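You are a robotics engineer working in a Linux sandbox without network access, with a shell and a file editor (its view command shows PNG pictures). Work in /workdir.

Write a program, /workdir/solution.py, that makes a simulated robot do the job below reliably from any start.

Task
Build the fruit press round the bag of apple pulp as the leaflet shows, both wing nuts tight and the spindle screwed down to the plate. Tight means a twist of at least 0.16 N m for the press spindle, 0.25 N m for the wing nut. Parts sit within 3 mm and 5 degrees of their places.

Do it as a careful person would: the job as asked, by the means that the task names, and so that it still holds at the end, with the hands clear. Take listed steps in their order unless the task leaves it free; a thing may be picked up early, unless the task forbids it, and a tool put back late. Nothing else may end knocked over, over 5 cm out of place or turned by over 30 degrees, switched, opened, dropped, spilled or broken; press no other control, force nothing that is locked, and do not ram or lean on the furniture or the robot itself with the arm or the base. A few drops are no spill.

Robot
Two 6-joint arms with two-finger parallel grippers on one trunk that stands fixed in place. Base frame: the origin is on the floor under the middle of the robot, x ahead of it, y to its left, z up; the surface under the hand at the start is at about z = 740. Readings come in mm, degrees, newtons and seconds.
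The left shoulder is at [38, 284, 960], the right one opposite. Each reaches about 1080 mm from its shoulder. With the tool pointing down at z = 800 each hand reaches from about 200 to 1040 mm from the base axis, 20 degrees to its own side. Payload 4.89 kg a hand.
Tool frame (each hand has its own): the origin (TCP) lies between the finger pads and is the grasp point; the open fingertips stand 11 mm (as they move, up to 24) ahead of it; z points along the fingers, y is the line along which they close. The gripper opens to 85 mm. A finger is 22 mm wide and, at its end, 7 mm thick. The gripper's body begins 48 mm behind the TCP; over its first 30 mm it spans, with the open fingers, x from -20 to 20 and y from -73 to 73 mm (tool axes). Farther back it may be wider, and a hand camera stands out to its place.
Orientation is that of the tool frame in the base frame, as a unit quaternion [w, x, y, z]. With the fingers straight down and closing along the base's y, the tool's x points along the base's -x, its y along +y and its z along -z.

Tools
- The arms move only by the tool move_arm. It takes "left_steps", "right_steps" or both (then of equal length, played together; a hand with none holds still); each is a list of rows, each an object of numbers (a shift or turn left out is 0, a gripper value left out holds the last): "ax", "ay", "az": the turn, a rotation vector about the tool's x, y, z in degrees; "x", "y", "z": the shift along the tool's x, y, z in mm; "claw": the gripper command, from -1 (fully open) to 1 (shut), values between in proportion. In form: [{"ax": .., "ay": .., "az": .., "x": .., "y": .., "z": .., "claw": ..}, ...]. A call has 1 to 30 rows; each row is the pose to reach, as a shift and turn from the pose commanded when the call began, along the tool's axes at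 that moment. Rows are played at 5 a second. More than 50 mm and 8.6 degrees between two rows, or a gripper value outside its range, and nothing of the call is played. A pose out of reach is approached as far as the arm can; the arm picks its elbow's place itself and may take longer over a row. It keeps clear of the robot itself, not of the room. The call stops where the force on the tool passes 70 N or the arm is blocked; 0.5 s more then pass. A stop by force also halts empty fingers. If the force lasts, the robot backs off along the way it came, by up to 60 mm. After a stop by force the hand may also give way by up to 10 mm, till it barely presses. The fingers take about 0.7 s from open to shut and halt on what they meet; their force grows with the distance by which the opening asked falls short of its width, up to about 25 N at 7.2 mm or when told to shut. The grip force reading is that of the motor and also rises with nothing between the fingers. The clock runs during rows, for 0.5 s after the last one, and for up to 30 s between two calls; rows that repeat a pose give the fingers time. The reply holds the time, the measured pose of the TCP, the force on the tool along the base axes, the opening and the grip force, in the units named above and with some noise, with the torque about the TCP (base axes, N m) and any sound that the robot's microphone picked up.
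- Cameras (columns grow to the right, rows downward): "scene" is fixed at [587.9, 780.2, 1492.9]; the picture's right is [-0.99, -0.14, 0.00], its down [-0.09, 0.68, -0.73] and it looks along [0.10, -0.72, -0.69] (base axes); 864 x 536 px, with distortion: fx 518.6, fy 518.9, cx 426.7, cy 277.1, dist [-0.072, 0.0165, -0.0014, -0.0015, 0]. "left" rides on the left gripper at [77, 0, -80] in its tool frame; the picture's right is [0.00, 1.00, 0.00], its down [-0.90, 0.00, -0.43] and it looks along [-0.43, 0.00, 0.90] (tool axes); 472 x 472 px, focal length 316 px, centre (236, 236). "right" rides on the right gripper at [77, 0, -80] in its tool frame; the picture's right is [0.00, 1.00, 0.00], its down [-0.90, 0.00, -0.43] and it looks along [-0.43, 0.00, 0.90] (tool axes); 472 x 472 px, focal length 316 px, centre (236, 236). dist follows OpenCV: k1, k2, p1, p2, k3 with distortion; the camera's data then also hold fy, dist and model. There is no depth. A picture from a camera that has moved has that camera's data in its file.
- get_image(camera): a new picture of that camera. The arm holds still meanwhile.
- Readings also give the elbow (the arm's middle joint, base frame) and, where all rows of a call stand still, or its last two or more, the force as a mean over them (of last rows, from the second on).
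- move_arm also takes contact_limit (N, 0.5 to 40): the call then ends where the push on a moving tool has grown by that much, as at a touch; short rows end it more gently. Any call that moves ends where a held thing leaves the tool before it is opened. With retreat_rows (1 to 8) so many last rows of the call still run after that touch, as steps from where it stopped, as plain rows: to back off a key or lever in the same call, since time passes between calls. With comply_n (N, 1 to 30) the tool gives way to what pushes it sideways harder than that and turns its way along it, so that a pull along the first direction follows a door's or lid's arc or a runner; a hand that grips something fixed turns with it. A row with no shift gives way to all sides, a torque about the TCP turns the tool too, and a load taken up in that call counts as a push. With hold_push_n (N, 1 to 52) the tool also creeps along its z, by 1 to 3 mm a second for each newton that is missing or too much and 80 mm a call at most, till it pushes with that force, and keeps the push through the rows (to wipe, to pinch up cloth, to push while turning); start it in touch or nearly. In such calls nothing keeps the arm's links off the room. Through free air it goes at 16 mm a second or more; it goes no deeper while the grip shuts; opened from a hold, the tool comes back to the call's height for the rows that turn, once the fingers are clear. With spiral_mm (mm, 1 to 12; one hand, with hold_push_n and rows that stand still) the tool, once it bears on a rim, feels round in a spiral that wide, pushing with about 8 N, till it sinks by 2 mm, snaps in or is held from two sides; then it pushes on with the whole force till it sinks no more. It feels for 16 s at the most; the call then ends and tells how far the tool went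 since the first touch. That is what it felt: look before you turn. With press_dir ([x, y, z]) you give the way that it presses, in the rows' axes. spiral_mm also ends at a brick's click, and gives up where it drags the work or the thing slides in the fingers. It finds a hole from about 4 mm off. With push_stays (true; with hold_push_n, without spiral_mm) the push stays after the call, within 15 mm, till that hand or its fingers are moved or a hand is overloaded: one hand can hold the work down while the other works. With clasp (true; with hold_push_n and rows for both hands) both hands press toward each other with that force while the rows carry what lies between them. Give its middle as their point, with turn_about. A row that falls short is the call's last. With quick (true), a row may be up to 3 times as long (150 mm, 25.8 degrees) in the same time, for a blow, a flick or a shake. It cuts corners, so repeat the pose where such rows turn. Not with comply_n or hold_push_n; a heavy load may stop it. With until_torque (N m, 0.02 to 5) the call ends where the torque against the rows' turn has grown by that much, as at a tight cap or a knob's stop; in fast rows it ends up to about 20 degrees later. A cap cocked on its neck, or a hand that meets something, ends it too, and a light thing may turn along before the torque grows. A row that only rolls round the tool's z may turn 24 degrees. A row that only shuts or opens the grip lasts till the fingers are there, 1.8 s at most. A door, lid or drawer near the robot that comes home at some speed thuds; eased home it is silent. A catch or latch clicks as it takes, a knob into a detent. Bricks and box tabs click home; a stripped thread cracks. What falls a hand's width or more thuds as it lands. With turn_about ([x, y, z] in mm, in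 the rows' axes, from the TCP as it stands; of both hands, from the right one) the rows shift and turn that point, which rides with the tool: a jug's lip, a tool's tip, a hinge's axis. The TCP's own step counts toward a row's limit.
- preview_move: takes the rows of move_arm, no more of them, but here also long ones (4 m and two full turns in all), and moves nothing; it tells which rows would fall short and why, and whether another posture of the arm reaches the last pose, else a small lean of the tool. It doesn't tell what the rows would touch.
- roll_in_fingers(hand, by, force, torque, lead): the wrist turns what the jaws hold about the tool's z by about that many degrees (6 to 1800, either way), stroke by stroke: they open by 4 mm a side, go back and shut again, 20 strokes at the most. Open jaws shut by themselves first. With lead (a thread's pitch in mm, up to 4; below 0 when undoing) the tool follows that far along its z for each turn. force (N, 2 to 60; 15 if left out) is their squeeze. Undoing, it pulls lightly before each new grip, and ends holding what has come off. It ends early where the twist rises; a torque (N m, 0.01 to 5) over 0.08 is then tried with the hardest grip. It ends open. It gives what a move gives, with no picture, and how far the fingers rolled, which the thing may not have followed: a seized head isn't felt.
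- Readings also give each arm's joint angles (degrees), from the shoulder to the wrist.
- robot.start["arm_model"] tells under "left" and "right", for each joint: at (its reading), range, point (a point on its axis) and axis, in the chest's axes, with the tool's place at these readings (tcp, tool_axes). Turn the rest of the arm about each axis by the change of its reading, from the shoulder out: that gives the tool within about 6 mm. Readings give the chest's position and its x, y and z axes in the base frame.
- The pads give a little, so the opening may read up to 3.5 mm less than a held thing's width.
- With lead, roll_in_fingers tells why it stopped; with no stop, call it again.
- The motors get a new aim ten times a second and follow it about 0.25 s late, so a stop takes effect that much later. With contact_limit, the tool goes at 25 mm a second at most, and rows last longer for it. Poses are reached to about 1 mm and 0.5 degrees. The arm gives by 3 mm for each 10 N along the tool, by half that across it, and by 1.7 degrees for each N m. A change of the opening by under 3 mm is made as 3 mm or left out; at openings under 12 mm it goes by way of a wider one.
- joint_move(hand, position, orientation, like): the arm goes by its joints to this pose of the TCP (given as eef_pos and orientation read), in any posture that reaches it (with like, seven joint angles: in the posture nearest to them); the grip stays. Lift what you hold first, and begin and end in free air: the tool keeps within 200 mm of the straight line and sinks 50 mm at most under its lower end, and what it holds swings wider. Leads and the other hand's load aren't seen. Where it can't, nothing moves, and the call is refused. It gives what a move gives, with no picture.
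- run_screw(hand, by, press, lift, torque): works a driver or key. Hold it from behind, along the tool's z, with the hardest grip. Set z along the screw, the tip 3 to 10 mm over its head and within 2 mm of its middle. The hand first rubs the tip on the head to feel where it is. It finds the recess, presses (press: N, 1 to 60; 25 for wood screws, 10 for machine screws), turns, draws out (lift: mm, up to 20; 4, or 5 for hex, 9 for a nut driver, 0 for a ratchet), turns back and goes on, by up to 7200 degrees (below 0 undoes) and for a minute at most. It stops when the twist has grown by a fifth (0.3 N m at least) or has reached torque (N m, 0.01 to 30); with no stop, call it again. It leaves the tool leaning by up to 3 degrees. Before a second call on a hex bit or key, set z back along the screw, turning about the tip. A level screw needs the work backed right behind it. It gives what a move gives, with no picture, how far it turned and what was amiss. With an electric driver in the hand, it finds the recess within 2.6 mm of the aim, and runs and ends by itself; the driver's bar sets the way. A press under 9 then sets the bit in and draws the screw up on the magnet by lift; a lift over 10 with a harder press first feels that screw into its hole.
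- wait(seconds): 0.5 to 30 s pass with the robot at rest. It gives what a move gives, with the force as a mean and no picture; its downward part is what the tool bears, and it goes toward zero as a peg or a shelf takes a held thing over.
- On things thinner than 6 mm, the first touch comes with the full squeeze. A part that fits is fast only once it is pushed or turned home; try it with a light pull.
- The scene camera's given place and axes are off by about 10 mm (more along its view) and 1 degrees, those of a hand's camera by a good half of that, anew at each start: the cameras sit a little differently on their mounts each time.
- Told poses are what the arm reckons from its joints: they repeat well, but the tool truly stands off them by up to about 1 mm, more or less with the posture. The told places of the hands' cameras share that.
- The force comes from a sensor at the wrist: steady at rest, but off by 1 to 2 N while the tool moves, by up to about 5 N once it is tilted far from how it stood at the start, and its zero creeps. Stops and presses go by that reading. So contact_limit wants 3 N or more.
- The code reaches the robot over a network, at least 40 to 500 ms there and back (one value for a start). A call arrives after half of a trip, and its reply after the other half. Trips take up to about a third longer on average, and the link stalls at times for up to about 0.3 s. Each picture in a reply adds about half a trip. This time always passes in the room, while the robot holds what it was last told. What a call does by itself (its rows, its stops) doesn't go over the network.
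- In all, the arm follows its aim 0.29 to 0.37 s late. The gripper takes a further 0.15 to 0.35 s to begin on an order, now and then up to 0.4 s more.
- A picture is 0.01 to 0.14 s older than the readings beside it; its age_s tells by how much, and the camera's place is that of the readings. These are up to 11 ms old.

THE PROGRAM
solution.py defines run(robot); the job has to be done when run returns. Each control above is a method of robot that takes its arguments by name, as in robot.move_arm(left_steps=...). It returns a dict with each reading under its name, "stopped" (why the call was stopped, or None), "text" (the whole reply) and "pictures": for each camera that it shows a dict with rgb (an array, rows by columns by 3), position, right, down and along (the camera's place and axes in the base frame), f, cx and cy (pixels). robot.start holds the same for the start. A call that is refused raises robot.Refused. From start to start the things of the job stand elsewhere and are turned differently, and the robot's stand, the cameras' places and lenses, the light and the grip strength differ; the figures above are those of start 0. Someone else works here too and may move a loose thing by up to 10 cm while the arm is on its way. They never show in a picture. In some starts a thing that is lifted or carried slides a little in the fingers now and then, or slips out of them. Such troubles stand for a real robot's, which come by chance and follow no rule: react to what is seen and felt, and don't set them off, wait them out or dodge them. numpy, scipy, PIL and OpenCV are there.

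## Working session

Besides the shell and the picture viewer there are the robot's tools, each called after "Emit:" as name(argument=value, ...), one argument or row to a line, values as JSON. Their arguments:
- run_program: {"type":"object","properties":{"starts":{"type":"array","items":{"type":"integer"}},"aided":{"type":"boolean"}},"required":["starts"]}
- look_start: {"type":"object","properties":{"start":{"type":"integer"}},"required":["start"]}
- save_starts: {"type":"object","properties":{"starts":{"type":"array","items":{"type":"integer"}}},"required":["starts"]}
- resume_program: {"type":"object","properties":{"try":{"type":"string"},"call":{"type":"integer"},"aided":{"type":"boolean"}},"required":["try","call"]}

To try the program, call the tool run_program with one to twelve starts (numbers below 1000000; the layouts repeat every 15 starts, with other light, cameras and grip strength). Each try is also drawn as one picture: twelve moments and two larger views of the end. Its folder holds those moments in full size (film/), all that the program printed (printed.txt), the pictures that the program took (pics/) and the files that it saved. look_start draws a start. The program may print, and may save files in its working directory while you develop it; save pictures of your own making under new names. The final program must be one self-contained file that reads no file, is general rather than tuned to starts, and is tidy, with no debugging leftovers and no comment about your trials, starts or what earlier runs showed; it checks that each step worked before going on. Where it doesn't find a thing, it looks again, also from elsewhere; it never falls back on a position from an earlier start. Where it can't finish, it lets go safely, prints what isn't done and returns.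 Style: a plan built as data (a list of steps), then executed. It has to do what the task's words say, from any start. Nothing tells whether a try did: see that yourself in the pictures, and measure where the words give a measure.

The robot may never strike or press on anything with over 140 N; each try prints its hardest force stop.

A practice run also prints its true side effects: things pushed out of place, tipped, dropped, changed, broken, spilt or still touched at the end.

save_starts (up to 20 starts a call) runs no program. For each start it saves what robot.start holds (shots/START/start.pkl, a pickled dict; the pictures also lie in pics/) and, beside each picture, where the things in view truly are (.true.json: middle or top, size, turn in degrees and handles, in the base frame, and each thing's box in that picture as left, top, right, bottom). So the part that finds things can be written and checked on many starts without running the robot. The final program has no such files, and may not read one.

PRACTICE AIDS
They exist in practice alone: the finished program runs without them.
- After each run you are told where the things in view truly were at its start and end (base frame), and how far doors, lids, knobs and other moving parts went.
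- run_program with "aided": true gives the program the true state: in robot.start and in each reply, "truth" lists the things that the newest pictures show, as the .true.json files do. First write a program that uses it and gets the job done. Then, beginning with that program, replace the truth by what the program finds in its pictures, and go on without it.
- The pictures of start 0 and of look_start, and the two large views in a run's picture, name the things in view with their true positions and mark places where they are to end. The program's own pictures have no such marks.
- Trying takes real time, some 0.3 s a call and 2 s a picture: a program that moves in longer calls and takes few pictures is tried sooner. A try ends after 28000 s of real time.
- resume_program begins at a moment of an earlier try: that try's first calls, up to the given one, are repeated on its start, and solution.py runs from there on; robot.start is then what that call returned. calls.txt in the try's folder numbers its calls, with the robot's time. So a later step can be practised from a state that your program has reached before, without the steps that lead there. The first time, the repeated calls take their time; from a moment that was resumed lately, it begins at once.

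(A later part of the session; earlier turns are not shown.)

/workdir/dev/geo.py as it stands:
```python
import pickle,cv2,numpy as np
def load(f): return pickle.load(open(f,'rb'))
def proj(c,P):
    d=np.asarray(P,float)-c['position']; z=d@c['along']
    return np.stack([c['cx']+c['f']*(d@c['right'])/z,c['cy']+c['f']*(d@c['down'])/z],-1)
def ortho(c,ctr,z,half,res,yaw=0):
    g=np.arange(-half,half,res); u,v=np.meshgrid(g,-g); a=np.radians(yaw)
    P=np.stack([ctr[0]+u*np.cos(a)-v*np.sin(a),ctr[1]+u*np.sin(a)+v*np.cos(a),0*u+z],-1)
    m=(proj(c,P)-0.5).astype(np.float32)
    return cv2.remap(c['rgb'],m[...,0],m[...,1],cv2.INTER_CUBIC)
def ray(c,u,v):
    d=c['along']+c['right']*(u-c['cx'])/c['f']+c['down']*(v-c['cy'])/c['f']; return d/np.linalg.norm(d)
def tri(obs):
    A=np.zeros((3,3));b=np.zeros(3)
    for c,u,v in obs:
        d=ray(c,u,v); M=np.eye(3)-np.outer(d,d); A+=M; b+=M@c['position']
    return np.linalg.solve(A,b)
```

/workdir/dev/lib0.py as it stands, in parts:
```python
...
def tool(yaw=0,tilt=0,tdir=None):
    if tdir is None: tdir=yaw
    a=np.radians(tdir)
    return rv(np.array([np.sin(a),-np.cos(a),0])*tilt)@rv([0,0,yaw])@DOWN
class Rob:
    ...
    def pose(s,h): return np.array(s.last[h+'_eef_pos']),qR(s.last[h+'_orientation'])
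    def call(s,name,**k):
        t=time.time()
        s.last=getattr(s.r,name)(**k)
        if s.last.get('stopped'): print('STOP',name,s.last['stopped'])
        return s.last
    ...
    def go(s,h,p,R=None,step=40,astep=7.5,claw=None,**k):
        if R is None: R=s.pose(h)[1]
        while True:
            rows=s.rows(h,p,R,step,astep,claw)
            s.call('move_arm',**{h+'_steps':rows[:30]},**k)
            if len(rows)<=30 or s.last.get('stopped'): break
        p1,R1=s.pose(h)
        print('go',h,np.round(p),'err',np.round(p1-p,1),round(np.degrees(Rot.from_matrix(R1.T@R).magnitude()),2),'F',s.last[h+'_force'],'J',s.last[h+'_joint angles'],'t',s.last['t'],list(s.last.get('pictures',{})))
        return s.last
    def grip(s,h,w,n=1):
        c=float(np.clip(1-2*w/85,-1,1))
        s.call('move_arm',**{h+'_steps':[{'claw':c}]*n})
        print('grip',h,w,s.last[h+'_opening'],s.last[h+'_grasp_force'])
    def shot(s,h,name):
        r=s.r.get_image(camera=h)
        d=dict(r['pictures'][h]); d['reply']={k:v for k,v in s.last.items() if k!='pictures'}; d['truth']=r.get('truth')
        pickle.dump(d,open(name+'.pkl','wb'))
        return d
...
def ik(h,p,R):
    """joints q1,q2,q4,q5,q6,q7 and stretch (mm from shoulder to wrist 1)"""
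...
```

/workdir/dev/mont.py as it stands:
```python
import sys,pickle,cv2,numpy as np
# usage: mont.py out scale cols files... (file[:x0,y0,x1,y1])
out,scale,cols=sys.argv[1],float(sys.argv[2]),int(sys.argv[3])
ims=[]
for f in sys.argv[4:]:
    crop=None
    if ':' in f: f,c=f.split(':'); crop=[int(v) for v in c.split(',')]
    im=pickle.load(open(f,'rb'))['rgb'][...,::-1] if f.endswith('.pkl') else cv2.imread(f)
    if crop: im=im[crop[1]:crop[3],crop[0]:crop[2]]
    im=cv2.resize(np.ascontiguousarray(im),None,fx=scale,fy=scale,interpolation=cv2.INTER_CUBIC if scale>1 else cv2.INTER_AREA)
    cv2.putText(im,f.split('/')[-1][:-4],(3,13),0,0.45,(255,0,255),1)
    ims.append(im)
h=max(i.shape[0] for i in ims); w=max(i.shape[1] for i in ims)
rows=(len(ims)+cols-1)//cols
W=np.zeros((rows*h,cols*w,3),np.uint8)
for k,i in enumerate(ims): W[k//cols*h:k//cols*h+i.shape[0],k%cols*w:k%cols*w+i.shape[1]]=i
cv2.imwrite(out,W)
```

Emit:
run_program(
  starts=[0],
  aided=true,
)

```text
start 0: the program ran to its end; ended at 73 s after 46 calls; force stops 0; side effects: none; picture: runs/005_start0/film.png
truly, at the start (base frame, mm): press pan middle [783.0, 2.0, 834.0], turned -178.0 degrees; stave middle [831.0, 481.0, 786.0], turned 10.0 degrees; stave middle [647.0, 142.0, 786.0], turned -74.0 degrees; stave middle [641.0, 382.0, 786.0], turned 175.0 degrees; stave middle [751.0, 185.0, 786.0], turned -105.0 degrees; stave middle [635.0, 237.0, 786.0], turned 90.0 degrees; stave middle [709.0, 173.0, 786.0], turned 84.0 degrees; stave middle [694.0, 128.0, 786.0], turned 7.0 degrees; stave middle [915.0, 207.0, 786.0], turned 39.0 degrees; muslin pulp bag middle [807.0, -190.0, 778.0], turned 6.0 degrees; steel hoop middle [879.0, 360.0, 748.0], turned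 -180.0 degrees; pressing plate middle [1007.0, -170.0, 762.0], turned -87.0 degrees; cross beam middle [673.0, -303.0, 751.0], turned 106.0 degrees; wing nut middle [920.0, -219.0, 750.0], turned -73.0 degrees; wing nut middle [942.0, -5.0, 750.0], turned 121.0 degrees; press spindle middle [921.0, -323.0, 794.0], turned -105.0 degrees
truly, at the end (base frame, mm): press pan middle [762.0, 0.0, 834.0], turned -180.0 degrees; stave middle [831.0, 481.0, 786.0], turned 10.0 degrees; stave middle [647.0, 142.0, 786.0], turned -74.0 degrees; stave middle [641.0, 382.0, 786.0], turned 175.0 degrees; stave middle [751.0, 185.0, 786.0], turned -105.0 degrees; stave middle [635.0, 237.0, 786.0], turned 90.0 degrees; stave middle [709.0, 173.0, 786.0], turned 84.0 degrees; stave middle [694.0, 128.0, 786.0], turned 7.0 degrees; stave middle [915.0, 207.0, 786.0], turned 39.0 degrees; muslin pulp bag middle [807.0, -190.0, 778.0], turned 6.0 degrees; steel hoop middle [879.0, 360.0, 748.0], turned -180.0 degrees; pressing plate middle [1007.0, -170.0, 762.0], turned -87.0 degrees; cross beam middle [673.0, -303.0, 751.0], turned 106.0 degrees; wing nut middle [920.0, -219.0, 750.0], turned -73.0 degrees; wing nut middle [942.0, -5.0, 750.0], turned 121.0 degrees; press spindle middle [921.0, -323.0, 794.0], turned -105.0 degrees
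n the tool changed by as much as was asked; the commanded pose now lies on the row's line, as far along as the tool got
go left [681 -11 930] err [ 0.8 -0.3 23.1] 0.11 F [-0.2, -0.2, 0.3] J [24.6, 38.6, 0.0, 65.7, 104.2, 90.0, 24.6] t 44.1 []
TOUCH post [681.9, -11.3, 953.1] [0.1, -0.1, 0.0]
go left [681 -11 970] err [-0.3  0.6 -0.5] 0.0 F [0.1, 0.0, -0.3] J [24.5, 37.8, 0.0, 64.6, 102.3, 90.0, 24.5] t 46.5 []
grip left 50 50.0 0.1
go left [681 -11 905] err [-0.1 -0.7  0.7] 0.16 F [0.1, 0.1, 0.3] J [24.6, 40.6, 0.0, 69.5, 110.0, 90.0, 24.6] t 50.0 []
grip left 0 14.0 24.5
t: 52.3
left_eef_pos: [681.0, -11.5, 905.1]
left_orientation: [0.0, 0.0, 1.0, 0.0]
left_force: [0.2, 0.5, 0.5]
left_mean force: [0.15, 0.13, -0.09]
left_wrist_torque: [0.04, 0.07, 0.04]
left_opening: 14.0
left_grasp_force: 24.5
left_joint angles: [24.6, 40.6, 0.0, 69.6, 110.2, 90.0, 24.6]
left_elbow: [309.1, 298.0, 1283.0]
right_eef_pos: [639.8, -332.7, 1103.7]
right_orientation: [0.0, 0.0, 1.0, -0.001]
right_force: [-0.1, 0.2, -0.2]
right_mean force: [-0.12, 0.05, -0.32]
right_wrist_torque: [-0.01, -0.02, 0.02]
right_opening: 85.2
right_grasp_force: 0.1
right_joint angles: [-4.6, 10.9, 0.0, 83.7, 94.6, 90.1, -4.6]
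right_elbow: [141.3, -419.0, 1376.9]
left joints allow a turn about the tool's z of: [200.0, -150.0]
chest position: [0.1, -0.0, 960.0]
chest axes: [[1.0, 0.0, 0.0], [0.0, 1.0, 0.0], [0.0, 0.0, 1.0]]
  TRUTH press pan [783.0, 2.0, 834.0] -178.0 0
go left [673. -12. 905.] err [ 5.3  0.4 -0.3] 0.8 F [14.5, -0.9, 0.1] J [24.8, 39.9, 0.0, 71.1, 111.7, 90.4, 24.8] t 54.4 []
[14.0, -1.0, -0.1]
  TRUTH press pan [781.0, 1.0, 834.0] -179.0 0
go left [670. -11. 905.] err [-0.8  0.7 -0.3] 0.16 F [13.2, 0.2, 0.0] J [25.0, 38.9, 0.0, 72.7, 112.3, 90.4, 25.1] t 58.0 []
[13.5, 0.4, 0.0]
  TRUTH press pan [773.0, 1.0, 834.0] -180.0 0
go left [661. -10. 904.] err [ 0.5  0.  -0.2] 0.11 F [14.6, 0.5, -0.3] J [25.3, 38.1, 0.0, 74.2, 113.1, 90.4, 25.4] t 61.7 []
[13.0, 0.9, 0.0]
  TRUTH press pan [766.0, 1.0, 834.0] -180.0 0
go left [661. -10. 913.] err [-3.8 -0.3 -7.7] 0.93 F [5.2, 0.0, -12.7] J [25.3, 38.0, 0.0, 74.0, 111.8, 90.1, 25.3] t 65.3 []
[4.9, 0.0, -13.0] [0.0, 0.0, -0.01]
  TRUTH press pan [762.0, 1.0, 834.0] -180.0 0
go left [661. -10. 905.] err [-0.4 -0.2  4.6] 0.11 F [-1.1, 2.9, -10.8] J [25.2, 38.2, 0.0, 72.9, 110.8, 90.0, 25.2] t 68.5 []
grip left 50 49.5 0.0
go left [ 681  -11 1000] err [ 0.4 -0.1  2.9] 0.0 F [0.1, 0.3, -0.7] J [24.6, 37.2, 0.0, 60.6, 97.6, 90.2, 24.6] t 72.5 []
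```

```bash
cd /workdir; grep -E "TOUCH|TRUTH|STOP|grip|^\[" runs/005*/printed.txt
```

```text
STOP move_arm stopped in row 9 (left hand): the force on the tool changed by as much as was asked; the commanded pose now lies on the row's line, as far along as the tool got
TOUCH table closed [820.6, 270.5, 764.1] [0.0, 0.0, 0.3]
grip left 30 30.0 0.0
STOP move_arm stopped in row 9 (left hand): the force on the tool changed by as much as was asked; the commanded pose now lies on the row's line, as far along as the tool got
TOUCH table 30 [819.4, 270.3, 763.7] [0.0, 0.0, 0.0]
grip left 60 60.0 0.1
STOP move_arm stopped in row 10 (left hand): the force on the tool changed by as much as was asked; the commanded pose now lies on the row's line, as far along as the tool got
TOUCH table 60 [820.0, 269.9, 758.9] [-0.3, -0.1, 0.5]
STOP move_arm stopped in row 12 (left hand): the force on the tool changed by as much as was asked; the commanded pose now lies on the row's line, as far along as the tool got
TOUCH floor [783.1, -8.1, 813.9] [-0.2, -0.2, 0.4]
STOP move_arm stopped in row 6 (left hand): the force on the tool changed by as much as was asked; the commanded pose now lies on the row's line, as far along as the tool got
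TOUCH post [681.9, -11.3, 953.1] [0.1, -0.1, 0.0]
grip left 50 50.0 0.1
grip left 0 14.0 24.5
  TRUTH press pan [783.0, 2.0, 834.0] -178.0 0
[14.0, -1.0, -0.1]
  TRUTH press pan [781.0, 1.0, 834.0] -179.0 0
[13.5, 0.4, 0.0]
  TRUTH press pan [773.0, 1.0, 834.0] -180.0 0
[13.0, 0.9, 0.0]
  TRUTH press pan [766.0, 1.0, 834.0] -180.0 0
[4.9, 0.0, -13.0] [0.0, 0.0, -0.01]
  TRUTH press pan [762.0, 1.0, 834.0] -180.0 0
grip left 50 49.5 0.0
```

```bash
cd /workdir && cat > dev/e3.py <<'E'
def tr(b,name):
    r=b.r.get_image(camera='scene')
    for t in r['truth']:
        if name in t['name']: print('  TRUTH',t['name'],t['centre'],t['yaw'],t['tilt'])
def run(robot):
    b=Rob(robot); h='left'
    c=np.array([918,164.])+10*np.array([np.cos(np.radians(199)),np.sin(np.radians(199))])
    post=c+102*np.array([np.cos(np.radians(109)),np.sin(np.radians(109))])
    b.go(h,[*post,1000],tool(0),claw=0)
    b.go(h,[*post,900],tool(0),contact_limit=5)
    b.grip(h,0,4)
    for k in range(1,5):
        b.go(h,[*(post+np.array([-30,-22])*k),900],step=4); tr(b,'pan')
    b.grip(h,50,3)
    p,R=b.pose(h)
    b.go(h,p+[0,0,100])
    b.go(h,[600,300,1100])
E
cat dev/lib0.py dev/e3.py > solution.py
```

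```text
(no output)
```

Emit:
run_program(
  starts=[10],
  aided=true,
)

```text
start 10: the program ran to its end; ended at 29 s after 14 calls; force stops 0; side effects: none; picture: runs/006_start10/film.png
truly, at the start (base frame, mm): press pan middle [918.0, 164.0, 834.0], turned 109.0 degrees; stave middle [737.0, 277.0, 786.0], turned -11.0 degrees; stave middle [694.0, 470.0, 786.0], turned 166.0 degrees; stave middle [692.0, 334.0, 786.0], turned -16.0 degrees; stave middle [736.0, 214.0, 786.0], turned 119.0 degrees; stave middle [799.0, 591.0, 786.0], turned 149.0 degrees; stave middle [680.0, 395.0, 786.0], turned 80.0 degrees; stave middle [892.0, 445.0, 745.0], turned 99.0 degrees; stave middle [873.0, 336.0, 786.0], turned -135.0 degrees; muslin pulp bag middle [909.0, -72.0, 778.0], turned 10.0 degrees; steel hoop middle [940.0, 540.0, 748.0], turned 140.0 degrees; pressing plate middle [716.0, 62.0, 762.0], turned -83.0 degrees; cross beam middle [788.0, -172.0, 751.0], turned -90.0 degrees; wing nut middle [983.0, -197.0, 750.0], turned -114.0 degrees; wing nut middle [717.0, -62.0, 750.0], turned 81.0 degrees; press spindle middle [871.0, -267.0, 794.0], turned -116.0 degrees
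truly, at the end (base frame, mm): press pan middle [857.0, 138.0, 834.0], turned 157.0 degrees; stave middle [737.0, 277.0, 786.0], turned -11.0 degrees; stave middle [694.0, 470.0, 786.0], turned 166.0 degrees; stave middle [692.0, 334.0, 786.0], turned -16.0 degrees; stave middle [736.0, 214.0, 786.0], turned 119.0 degrees; stave middle [799.0, 591.0, 786.0], turned 149.0 degrees; stave middle [680.0, 395.0, 786.0], turned 80.0 degrees; stave middle [892.0, 445.0, 745.0], turned 99.0 degrees; stave middle [873.0, 336.0, 786.0], turned -135.0 degrees; muslin pulp bag middle [909.0, -72.0, 778.0], turned 10.0 degrees; steel hoop middle [940.0, 540.0, 748.0], turned 140.0 degrees; pressing plate middle [716.0, 62.0, 762.0], turned -83.0 degrees; cross beam middle [788.0, -172.0, 751.0], turned -90.0 degrees; wing nut middle [983.0, -197.0, 750.0], turned -114.0 degrees; wing nut middle [717.0, -62.0, 750.0], turned 81.0 degrees; press spindle middle [871.0, -267.0, 794.0], turned -116.0 degrees
go left [ 875.  257. 1000.] err [-0.3 -0.5 -0.2] 0.11 F [-1.1, -0.2, 0.4] J [2.0, 50.7, 0.0, 37.4, 88.0, 90.0, 2.0] t 2.4 []
go left [875. 257. 900.] err [0.5 0.7 0.5] 0.0 F [-0.4, 0.1, 0.4] J [2.0, 52.3, 0.0, 49.0, 101.4, 90.0, 2.0] t 7.3 []
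grip left 0 14.0 28.9
go left [845. 235. 900.] err [ 0.9  8.6 -0.2] 1.01 F [0.2, 12.5, 0.3] J [3.2, 48.2, 0.0, 56.8, 104.9, 90.5, 3.6] t 12.5 []
  TRUTH press pan [905.0, 162.0, 834.0] 119.0 0
go left [815. 213. 900.] err [-1.3 -1.8 -0.9] 0.26 F [-4.2, 11.2, 0.4] J [5.8, 44.8, 0.0, 63.0, 107.5, 90.5, 6.0] t 16.1 []
  TRUTH press pan [892.0, 146.0, 834.0] 133.0 0
go left [785. 191. 900.] err [-0.3 -0.7 -0.8] 0.16 F [-2.1, 8.0, 0.4] J [7.5, 41.6, 0.0, 68.7, 110.1, 90.4, 7.8] t 19.3 []
  TRUTH press pan [875.0, 142.0, 834.0] 145.0 0
go left [755. 169. 900.] err [ 2.3 -1.5 -1. ] 0.57 F [5.6, 3.4, -0.9] J [9.6, 38.8, 0.0, 73.7, 112.8, 90.2, 9.8] t 22.6 []
  TRUTH press pan [857.0, 138.0, 834.0] 157.0 0
grip left 50 49.6 0.0
go left [758. 168. 999.] err [-1.5 -1.7  2.6] 0.11 F [-0.6, 0.1, 0.0] J [9.7, 34.6, 0.0, 65.1, 100.1, 90.2, 9.9] t 27.0 []
go left [ 600  300 1100] err [1.  1.7 0.4] 0.16 F [0.0, -0.1, 0.2] J [-1.7, 6.2, 0.0, 89.8, 96.4, 90.0, -1.4] t 29.2 []
```

```bash
cd /workdir
cat > dev/e4.py <<'E'
def run(robot):
    b=Rob(robot); C=np.array([783,-8,800.])
    for h,sg in (('left',1),('right',-1)):
        k=0
        for yaw,tilt,dist in [(-30,-20,270),(30,-25,270),(90,-15,270),(140,-10,280),(90,15,270),(-30,15,290),(-90,10,250),(-90,-25,250),(-150,-15,270)]:
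            R=tool(sg*yaw,tilt); along=R@np.array([-0.43,0,0.9025]); down=R@np.array([-0.9025,0,-0.43])
            d=along-0.15*down; d/=np.linalg.norm(d); p=C-d*dist-R@np.array([77,0,-80.])
            q,L=ik(h,p,R)
            if L>812 or abs(q[5])>170 or p[2]<955: print('skip',h,yaw,tilt,p,q,L); continue
            b.go(h,[p[0],p[1],max(p[2],985)] if k==0 else p,R); 
            if k==0: b.go(h,p,R)
            b.call('wait',seconds=0.5); b.shot(h,f'cal_{h}{k}'); k+=1
        b.go(h,[700,sg*150,1050],tool(-sg*60)); b.go(h,[600,sg*400,1050],tool(0))
E
cat dev/lib0.py dev/e4.py > solution.py
```

```text
(no output)
```

Emit:
run_program(
  starts=[0],
  aided=true,
)

```text
start 0: the program ran to its end; ended at 65 s after 36 calls; force stops 0; side effects: none; picture: runs/007_start0/film.png
truly, at the start (base frame, mm): press pan middle [783.0, 2.0, 834.0], turned -178.0 degrees; stave middle [831.0, 481.0, 786.0], turned 10.0 degrees; stave middle [647.0, 142.0, 786.0], turned -74.0 degrees; stave middle [641.0, 382.0, 786.0], turned 175.0 degrees; stave middle [751.0, 185.0, 786.0], turned -105.0 degrees; stave middle [635.0, 237.0, 786.0], turned 90.0 degrees; stave middle [709.0, 173.0, 786.0], turned 84.0 degrees; stave middle [694.0, 128.0, 786.0], turned 7.0 degrees; stave middle [915.0, 207.0, 786.0], turned 39.0 degrees; muslin pulp bag middle [807.0, -190.0, 778.0], turned 6.0 degrees; steel hoop middle [879.0, 360.0, 748.0], turned -180.0 degrees; pressing plate middle [1007.0, -170.0, 762.0], turned -87.0 degrees; cross beam middle [673.0, -303.0, 751.0], turned 106.0 degrees; wing nut middle [920.0, -219.0, 750.0], turned -73.0 degrees; wing nut middle [942.0, -5.0, 750.0], turned 121.0 degrees; press spindle middle [921.0, -323.0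, 794.0], turned -105.0 degrees
truly, at the end (base frame, mm): press pan middle [783.0, 2.0, 834.0], turned -178.0 degrees; stave middle [831.0, 481.0, 786.0], turned 10.0 degrees; stave middle [647.0, 142.0, 786.0], turned -74.0 degrees; stave middle [641.0, 382.0, 786.0], turned 175.0 degrees; stave middle [751.0, 185.0, 786.0], turned -105.0 degrees; stave middle [635.0, 237.0, 786.0], turned 90.0 degrees; stave middle [709.0, 173.0, 786.0], turned 84.0 degrees; stave middle [694.0, 128.0, 786.0], turned 7.0 degrees; stave middle [915.0, 207.0, 786.0], turned 39.0 degrees; muslin pulp bag middle [807.0, -190.0, 778.0], turned 6.0 degrees; steel hoop middle [879.0, 360.0, 748.0], turned -180.0 degrees; pressing plate middle [1007.0, -170.0, 762.0], turned -87.0 degrees; cross beam middle [673.0, -303.0, 751.0], turned 106.0 degrees; wing nut middle [920.0, -219.0, 750.0], turned -73.0 degrees; wing nut middle [942.0, -5.0, 750.0], turned 121.0 degrees; press spindle middle [921.0, -323.0, 794.0], turned -105.0 degrees
 71.95801226   0.          64.75884955 103.19440944
 118.95970594] 833.1929094746316
go left [732.  21. 989.] err [-0.3 -0.3  0.9] 0.24 F [0.1, -0.7, 0.2] J [20.1, 33.6, 0.0, 73.6, 122.0, 87.6, -9.6] t 15.6 []
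go left [783.  16. 957.] err [-0.3  0.1 -0.3] 0.51 F [-0.6, 0.1, -0.2] J [17.2, 46.8, 0.0, 52.1, 102.0, 80.7, -72.9] t 20.1 []
skip left -90 -25 [783.        -79.007578  942.4872136] [ 31.55602411  74.86181124   0.          61.14775021 111.10788613
 -55.8770279 ] 863.5769446017288
go left [744. -30. 973.] err [ 0.3 -0.  -0. ] 0.5 F [1.0, -0.7, -0.1] J [27.6, 44.6, 0.0, 55.6, 108.0, 102.4, -123.1] t 24.6 []
go left [ 700  150 1050] err [-0.6 -0.2 -0.2] 0.43 F [0.2, -0.1, -0.4] J [11.7, 26.7, 0.0, 70.4, 97.3, 89.8, -48.6] t 29.8 []
go left [ 600  400 1050] err [-0.2 -0.2  0.9] 0.16 F [0.2, 0.1, 0.0] J [-12.2, 5.7, 0.0, 97.6, 103.2, 90.1, -12.1] t 32.5 []
skip right -30 -20 [834.42867584  21.69235984 968.10529979] [21.81854985 72.81216838  0.         52.99980742 92.78982345 -7.69414456] 911.6761313747006
skip right 30 -25 [846.9214088  -44.90504258 962.28988902] [12.05294701 72.95078488  0.         53.85259652 73.55606882 39.26809269] 867.4666500155789
go right [783. -53. 985.] err [-0.6 -0.1  0. ] 0.2 F [-0.1, -0.1, 1.3] J [13.0, 42.4, 0.0, 56.6, 102.2, 75.3, 103.4] t 36.0 []
go right [783. -53. 973.] err [ 0.5  0.2 -0. ] 0.41 F [-0.6, 0.0, 1.1] J [13.1, 42.7, 0.0, 57.9, 104.3, 75.7, 103.4] t 37.1 []
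go right [761. -26. 986.] err [-0.2  0.3 -0.4] 0.33 F [0.3, 0.5, -0.3] J [18.6, 39.3, 0.0, 62.6, 111.2, 86.4, 159.2] t 41.2 []
skip right 90 15 [783.          39.77612426 971.76547586] [ 27.21029824  71.77538172   0.          64.79021067 103.30747083
 118.02614663] 823.9376049437427
go right [732. -37. 989.] err [ 0.2 -0.5  0.4] 0.35 F [-0.3, 0.0, 0.2] J [18.6, 32.6, 0.0, 75.1, 122.2, 86.8, -11.0] t 48.6 []
go right [783. -32. 957.] err [ 0.2 -0.3  0.7] 0.26 F [0.0, 0.8, 1.3] J [16.0, 45.6, 0.0, 54.1, 102.6, 80.4, -73.9] t 53.0 []
skip right -90 -25 [783.         63.007578  942.4872136] [ 30.70826841  74.71488055   0.          61.32061007 111.30657418
 -56.76104018] 853.4124888150842
go right [744.  14. 973.] err [ 0.2 -0.2 -0.5] 0.31 F [0.2, 0.1, -1.3] J [26.6, 43.0, 0.0, 58.7, 109.9, 102.6, -124.1] t 57.3 []
go right [ 700 -150 1050] err [0.  0.1 0.7] 0.34 F [0.0, 0.3, -0.1] J [11.8, 26.8, 0.0, 70.1, 97.2, 90.1, -48.3] t 62.5 []
go right [ 600 -400 1050] err [ 0.3  0.2 -0.1] 0.26 F [0.2, 0.4, -0.1] J [-12.3, 5.7, 0.0, 97.7, 103.4, 89.9, -12.5] t 65.2 []
```

```bash
cd /workdir; R=runs/007_start0; python3 dev/mont.py /tmp/b.png 0.65 6 $R/cal_*.pkl; grep skip $R/printed.txt
```

```text
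skip left -30 -20 [834.42867584 -37.69235984 968.10529979] [22.69404906 72.9581676   0.         53.10781236 92.49280275 -6.86969163] 919.4647463069124
skip left 30 -25 [846.9214088   28.90504258 962.28988902] [13.01861336 73.08635164  0.         54.26044003 73.24227591 40.22107782] 872.6692263131395
skip left 90 15 [783.         -55.77612426 971.76547586] [ 28.12600788  71.95801226   0.          64.75884955 103.19440944
skip left -90 -25 [783.        -79.007578  942.4872136] [ 31.55602411  74.86181124   0.          61.14775021 111.10788613
skip right -30 -20 [834.42867584  21.69235984 968.10529979] [21.81854985 72.81216838  0.         52.99980742 92.78982345 -7.69414456] 911.6761313747006
skip right 30 -25 [846.9214088  -44.90504258 962.28988902] [12.05294701 72.95078488  0.         53.85259652 73.55606882 39.26809269] 867.4666500155789
skip right 90 15 [783.          39.77612426 971.76547586] [ 27.21029824  71.77538172   0.          64.79021067 103.30747083
skip right -90 -25 [783.         63.007578  942.4872136] [ 30.70826841  74.71488055   0.          61.32061007 111.30657418
```

View /tmp/b.png

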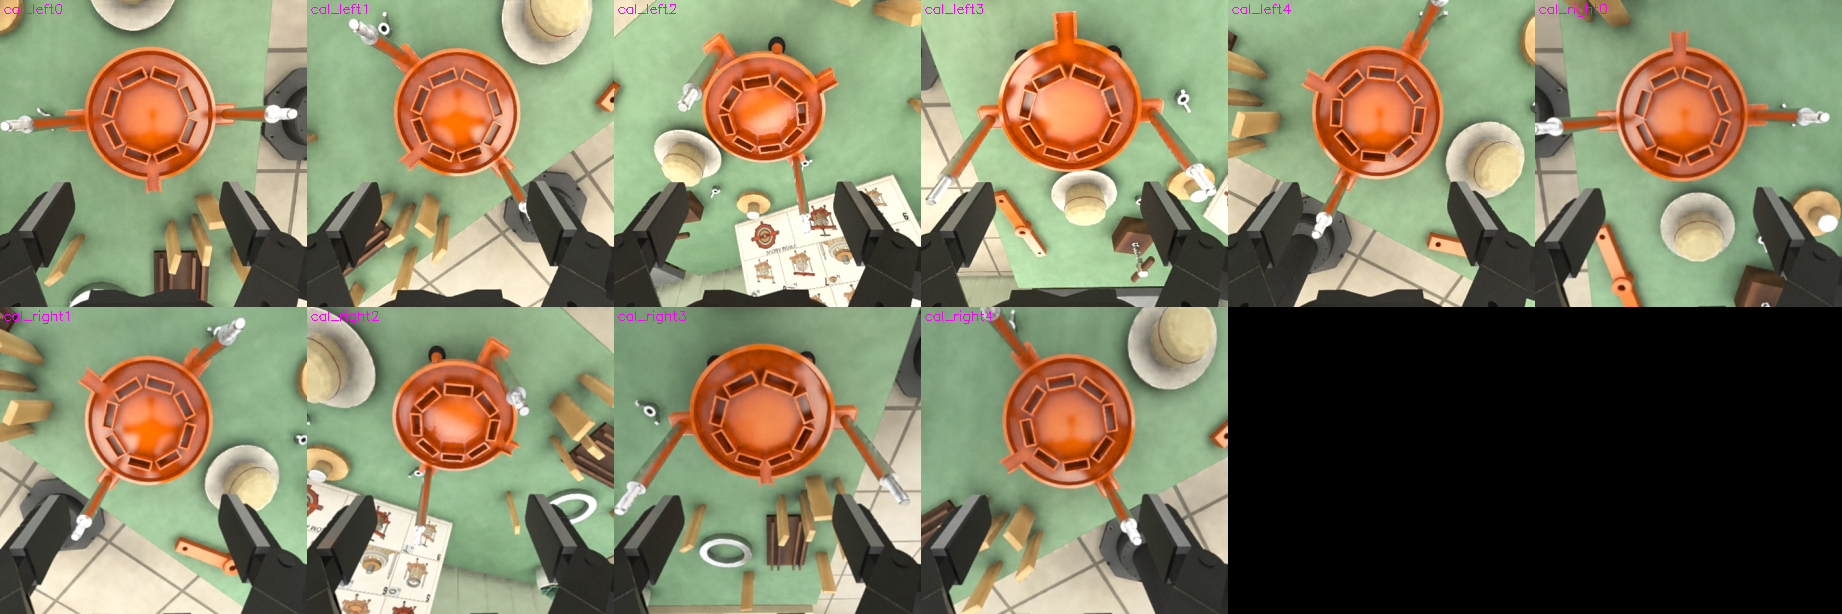

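```bash
cd /workdir; python3 - <<'E'
import sys; sys.path.insert(0,'/workdir/dev')
from geo import *
o=[]
for n,z in (('cal_left0',793),('cal_left3',793)):
    c=load(f'/workdir/runs/007_start0/{n}.pkl')
    im=ortho(c,(782,-8),z,120,0.28,-178)
    o.append(im[...,::-1])
cv2.imwrite('/tmp/a.png',np.hstack(o))
E
```

```text
(no output)
```

View /tmp/a.png

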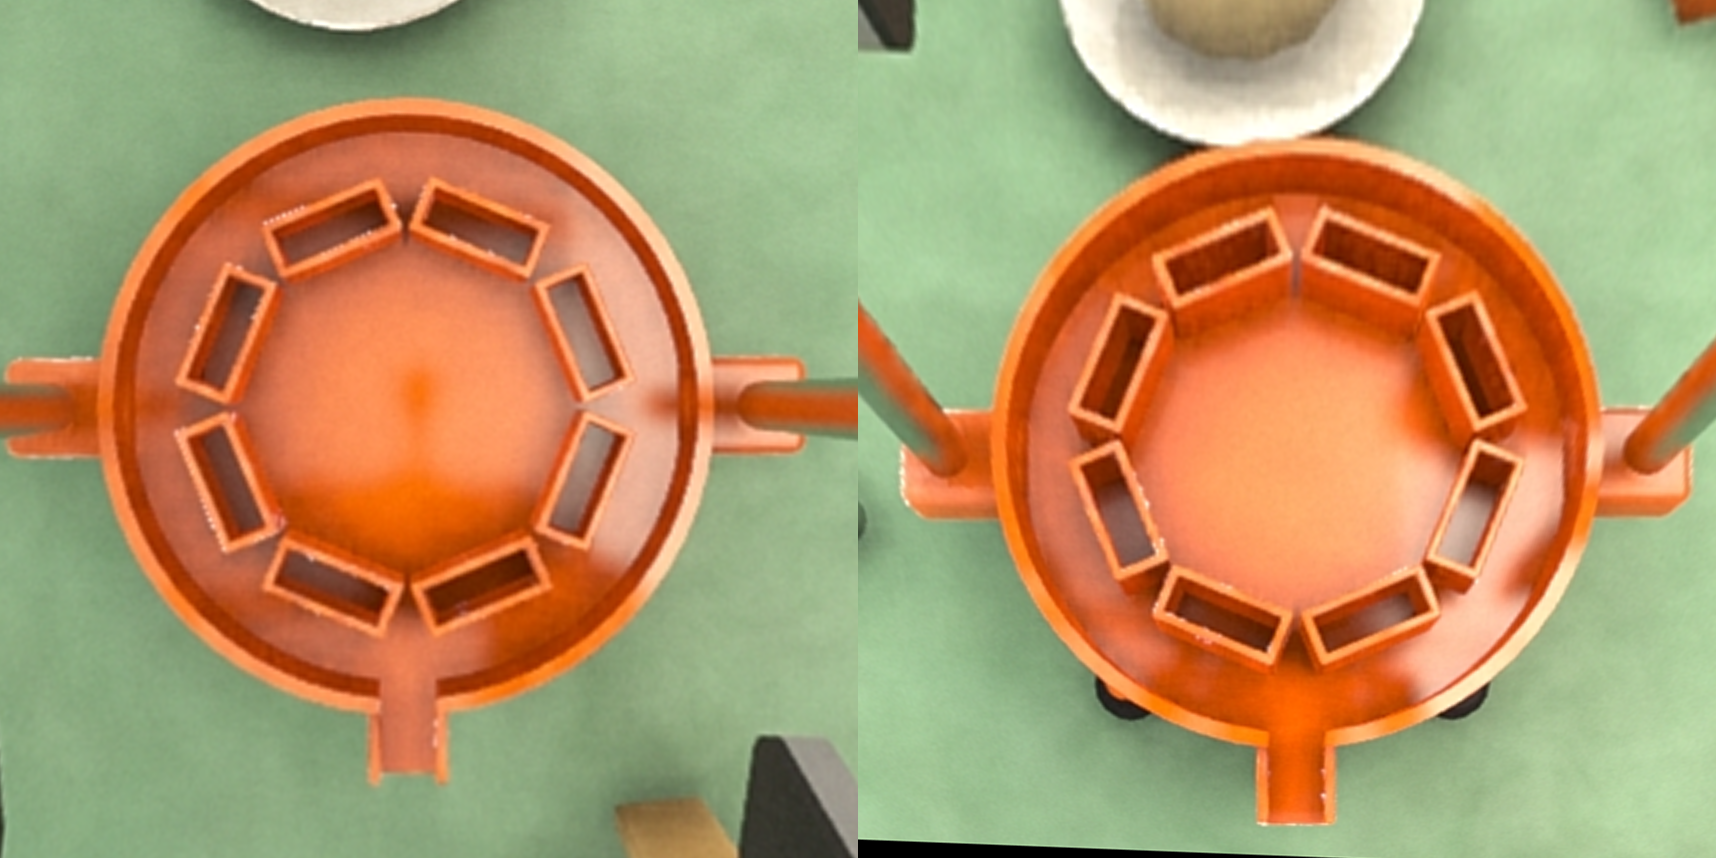

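```bash
cd /workdir; cat > dev/fit0.py <<'E'
import sys; sys.path.insert(0,'/workdir/dev')
from geo import *
from scipy.spatial.transform import Rotation as Rot
from scipy.optimize import least_squares
from scipy.ndimage import map_coordinates,gaussian_filter1d
def corr(c,e):
    R=np.stack([c['right'],c['down'],c['along']],1); U,_,V=np.linalg.svd(R); R=U@V
    R2=R@Rot.from_rotvec(np.radians(e[3:])).as_matrix()
    return dict(c,position=c['position']+R@e[:3],right=R2[:,0],down=R2[:,1],along=R2[:,2])
def model(x,y,yaw,rs,a,b,zs,rr,zr):
    P=[];N=[];K=[]
    for k in range(8):
        t=np.radians(yaw+22.5+45*k); r=np.array([np.cos(t),np.sin(t),0]); n=np.array([-r[1],r[0],0]); c=np.array([x,y,zs])+rs*r
        for s in (-1,1):
            for u in np.linspace(-.75,.75,6): P.append(c+s*b*r+u*a*n); N.append(s*r); K.append(0)
            for u in (-.35,.35): P.append(c+s*a*n+u*b*r); N.append(s*n); K.append(0)
    for d in range(0,360,5):
        if min(abs((d-q+180)%360-180) for q in (0,180,270))<14: continue
        t=np.radians(yaw+d); r=np.array([np.cos(t),np.sin(t),0]); P.append(np.array([x,y,zr])+rr*r); N.append(r); K.append(1)
    return np.array(P),np.array(N),np.array(K)
def measure(c,P,N,K,rng):
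    im=c['rgb'].astype(float); g=im[...,0]*.5+im[...,1]*.5; o=im[...,0]-im[...,1]
    T=np.cross([0,0,1],N); p=proj(c,P); t=proj(c,P+T)-p; t/=np.linalg.norm(t,axis=1)[:,None]; n=np.stack([-t[:,1],t[:,0]],1)
    n*=np.sign(((proj(c,P+N)-p)*n).sum(1))[:,None]
    s=np.arange(-rng-4,rng+4.01,.25)
    def prof(I): return np.mean([map_coordinates(I,[(p[:,1,None]+n[:,1,None]*s+t[:,1,None]*k)-.5,(p[:,0,None]+n[:,0,None]*s+t[:,0,None]*k)-.5],order=1) for k in (-1,0,1)],0)
    r=np.where(K[:,None]==0,-gaussian_filter1d(prof(g),4,axis=1,order=2),-gaussian_filter1d(prof(o),3,axis=1,order=1))
    r[:,abs(s)>rng]=-9
    i=r.argmax(1); ok=(r.max(1)>.3)&(abs(s[i])<rng-.2)&((K==0)|(((P-c['position'])*N).sum(1)>0))
    return p+n*s[i][:,None],n,ok
if __name__=='__main__':
    import glob
    fs=sorted(glob.glob('/workdir/runs/007_start0/cal_*.pkl')); C=[load(f) for f in fs]; H=[int('right' in f) for f in fs]
    # coarse per view
    x=np.r_[783,-8,-178,54,17,6.7,800,84,803,np.zeros(12)]
    sh=[]
    for c in C:
        P,N,K=model(*x[:9]); im=c['rgb'].astype(float); g=im[...,0]*.5+im[...,1]*.5; g=cv2.GaussianBlur(g,(0,0),1)-cv2.GaussianBlur(g,(0,0),3)
        p=proj(c,P[K==0]); best=max(((map_coordinates(g,[p[:,1]+dv-.5,p[:,0]+du-.5],order=1).sum(),du,dv) for du in range(-16,17) for dv in range(-16,17))); sh.append(best[1:]); print(best)
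    M=[]
    for c,s in zip(C,sh): M.append(measure(dict(c,cx=c['cx']+s[0],cy=c['cy']+s[1]),*model(*x[:9]),3))
    for it in range(5):
        def res(x,per=False):
            P,N,K=model(*x[:9]); r=[(((proj(corr(c,x[9+6*h:15+6*h]),P)-q)*n).sum(1))[ok] for c,h,(q,n,ok) in zip(C,H,M)]
            if per: return r
            return np.concatenate(r+[x[9:]/np.tile([20,20,20,2,2,2],2)])
        x=least_squares(res,x,loss='soft_l1',f_scale=.3).x
        print(np.round(x,2),[round(float(np.median(abs(r))),2) for r in res(x,1)])
        M=[measure(corr(c,x[9+6*h:15+6*h]),*model(*x[:9]),2) for c,h in zip(C,H)]
    np.save('/tmp/x0.npy',x)
E
python3 dev/fit0.py
```

```text
(np.float64(3469.9867343433853), -6, -7)
(np.float64(3543.9771638818315), -6, -7)
(np.float64(4006.0990653392737), -4, -4)
(np.float64(3932.820659698455), -5, -6)
(np.float64(4057.998100580971), -6, -9)
(np.float64(3684.7085576612094), -8, -6)
(np.float64(3719.302907079694), -8, -5)
(np.float64(4325.177314673741), -7, -2)
(np.float64(3701.697233276853), -8, -3)
(np.float64(3606.2436232804685), -8, -6)
[ 7.8346e+02 -7.7100e+00 -1.7622e+02  5.3800e+01  1.6820e+01  6.6100e+00
  8.0495e+02  8.6460e+01  8.0141e+02  1.3000e+00  7.5400e+00 -7.0000e+00
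 -5.0000e-02  9.6000e-01 -1.3500e+00  7.4000e-01  4.2000e+00 -3.8000e+00
 -2.3000e-01  1.3600e+00 -1.0700e+00] [0.29, 0.18, 0.32, 0.19, 0.42, 0.43, 0.26, 0.19, 0.17, 0.33]
[ 7.8347e+02 -7.7100e+00 -1.7618e+02  5.3680e+01  1.6780e+01  6.5900e+00
  8.0493e+02  8.6440e+01  8.0100e+02  1.3200e+00  7.5000e+00 -6.3900e+00
 -4.0000e-02  9.6000e-01 -1.3800e+00  5.1000e-01  4.2000e+00 -3.1800e+00
 -2.0000e-01  1.4100e+00 -1.0800e+00] [0.26, 0.22, 0.28, 0.24, 0.48, 0.5, 0.25, 0.24, 0.21, 0.26]
[ 7.8347e+02 -7.7100e+00 -1.7617e+02  5.3670e+01  1.6790e+01  6.5900e+00
  8.0492e+02  8.6410e+01  8.0100e+02  1.2900e+00  7.4900e+00 -6.3100e+00
 -4.0000e-02  9.7000e-01 -1.4000e+00  5.6000e-01  4.1700e+00 -3.1300e+00
 -2.1000e-01  1.4000e+00 -1.0900e+00] [0.25, 0.25, 0.26, 0.24, 0.5, 0.49, 0.25, 0.24, 0.24, 0.25]
[ 7.8347e+02 -7.7100e+00 -1.7618e+02  5.3670e+01  1.6780e+01  6.5900e+00
  8.0492e+02  8.6410e+01  8.0101e+02  1.3300e+00  7.4900e+00 -6.3000e+00
 -3.0000e-02  9.6000e-01 -1.3900e+00  5.3000e-01  4.2000e+00 -3.1200e+00
 -2.0000e-01  1.4000e+00 -1.0800e+00] [0.25, 0.25, 0.25, 0.25, 0.5, 0.5, 0.25, 0.25, 0.24, 0.25]
[ 7.8347e+02 -7.7100e+00 -1.7616e+02  5.3650e+01  1.6790e+01  6.5900e+00
  8.0491e+02  8.6400e+01  8.0098e+02  1.3300e+00  7.4900e+00 -6.2400e+00
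 -3.0000e-02  9.6000e-01 -1.4100e+00  4.9000e-01  4.1700e+00 -3.0600e+00
 -2.1000e-01  1.4200e+00 -1.1000e+00] [0.25, 0.25, 0.26, 0.24, 0.5, 0.5, 0.25, 0.24, 0.24, 0.25]
```

```bash
cd /workdir && sed -i "s/^        print('go',h/        if VERB: print('go',h/; s/^DOWN=/VERB=False\nDOWN=/" dev/lib0.py && cat > dev/e5.py <<'E'
def run(robot):
    b=Rob(robot)
    b.go('left',[560,130,980],tool(0))
    b.go('right',[560,-250,1050],tool(45,20))
    b.go('right',[560,-170,1075],tool(90,60))
    for nm,yaw,w in (('a',0,85),('b',0,12),('c',90,85),('d',90,25),('e',-90,25)):
        b.go('left',[560,130,980],tool(yaw)); b.grip('left',w,4); b.shot('right','g'+nm)
    b.go('left',[560,130,900],tool(0)); b.grip('left',w,4); b.shot('right','gf')
E
cat dev/lib0.py dev/e5.py > solution.py; python3 - <<'E'
import json,glob
for c in ('left','right'):
    print([ (json.load(open(f'/workdir/shots/{s}/pics/000_{c}.json'))['f'],json.load(open(f'/workdir/shots/{s}/pics/000_{c}.json')).get('dist')) for s in range(15)])
E
```

```text
[(316.3, None), (316.3, None), (316.3, None), (316.3, None), (316.3, None), (316.3, None), (316.3, None), (316.3, None), (316.3, None), (316.3, None), (316.3, None), (316.3, None), (316.3, None), (316.3, None), (316.3, None)]
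[(316.3, None), (316.3, None), (316.3, None), (316.3, None), (316.3, None), (316.3, None), (316.3, None), (316.3, None), (316.3, None), (316.3, None), (316.3, None), (316.3, None), (316.3, None), (316.3, None), (316.3, None)]
```

Emit:
run_program(
  starts=[0],
)

```text
start 0: the program ran to its end; ended at 37 s after 21 calls; force stops 0; side effects: none; picture: runs/008_start0/film.png
truly, at the start (base frame, mm): press pan middle [783.0, 2.0, 834.0], turned -178.0 degrees; stave middle [831.0, 481.0, 786.0], turned 10.0 degrees; stave middle [647.0, 142.0, 786.0], turned -74.0 degrees; stave middle [641.0, 382.0, 786.0], turned 175.0 degrees; stave middle [751.0, 185.0, 786.0], turned -105.0 degrees; stave middle [635.0, 237.0, 786.0], turned 90.0 degrees; stave middle [709.0, 173.0, 786.0], turned 84.0 degrees; stave middle [694.0, 128.0, 786.0], turned 7.0 degrees; stave middle [915.0, 207.0, 786.0], turned 39.0 degrees; muslin pulp bag middle [807.0, -190.0, 778.0], turned 6.0 degrees; steel hoop middle [879.0, 360.0, 748.0], turned -180.0 degrees; pressing plate middle [1007.0, -170.0, 762.0], turned -87.0 degrees; cross beam middle [673.0, -303.0, 751.0], turned 106.0 degrees; wing nut middle [920.0, -219.0, 750.0], turned -73.0 degrees; wing nut middle [942.0, -5.0, 750.0], turned 121.0 degrees; press spindle middle [921.0, -323.0, 794.0], turned -105.0 degrees
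truly, at the end (base frame, mm): press pan middle [783.0, 2.0, 834.0], turned -178.0 degrees; stave middle [831.0, 481.0, 786.0], turned 10.0 degrees; stave middle [647.0, 142.0, 786.0], turned -74.0 degrees; stave middle [641.0, 382.0, 786.0], turned 175.0 degrees; stave middle [751.0, 185.0, 786.0], turned -105.0 degrees; stave middle [635.0, 237.0, 786.0], turned 90.0 degrees; stave middle [709.0, 173.0, 786.0], turned 84.0 degrees; stave middle [694.0, 128.0, 786.0], turned 7.0 degrees; stave middle [915.0, 207.0, 786.0], turned 39.0 degrees; muslin pulp bag middle [807.0, -190.0, 778.0], turned 6.0 degrees; steel hoop middle [879.0, 360.0, 748.0], turned -180.0 degrees; pressing plate middle [1007.0, -170.0, 762.0], turned -87.0 degrees; cross beam middle [673.0, -303.0, 751.0], turned 106.0 degrees; wing nut middle [920.0, -219.0, 750.0], turned -73.0 degrees; wing nut middle [942.0, -5.0, 750.0], turned 121.0 degrees; press spindle middle [921.0, -323.0, 794.0], turned -105.0 degrees
grip left 85 85.2 0.1
grip left 12 12.0 0.0
grip left 85 85.2 0.0
grip left 25 24.8 0.1
grip left 25 24.8 0.0
grip left 25 24.8 0.2
```

```bash
cd /workdir; python3 - <<'E'
import sys; sys.path.insert(0,'/workdir/dev')
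from fit0 import *
from lib0 import qR
x=np.load('/tmp/x0.npy'); o=[]
for n in 'abcdef':
    c=corr(load(f'/workdir/runs/008_start0/g{n}.pkl'),x[15:21]); p=np.array(c['reply']['left_eef_pos'])
    u,v=np.meshgrid(np.arange(-150,150,.5),np.arange(290,-40,-.5))
    P=p+np.stack([u,0*u,v],-1); m=(proj(c,P)-.5).astype(np.float32)
    im=cv2.remap(c['rgb'],m[...,0],m[...,1],cv2.INTER_CUBIC); im=np.ascontiguousarray((255*(im/255)**.6).astype(np.uint8)[...,::-1])
    for a in range(-140,150,20):
        for z in range(-20,290,20): cv2.circle(im,(int((a+150)*2),int((290-z)*2)),2 if a%100==0 or z%100==0 else 1,(0,0,255) if a and z else (255,0,0),-1)
    o.append(im)
cv2.imwrite('/tmp/a.png',np.vstack([np.hstack(o[:3]),np.hstack(o[3:])]))
E
```

```text
(no output)
```

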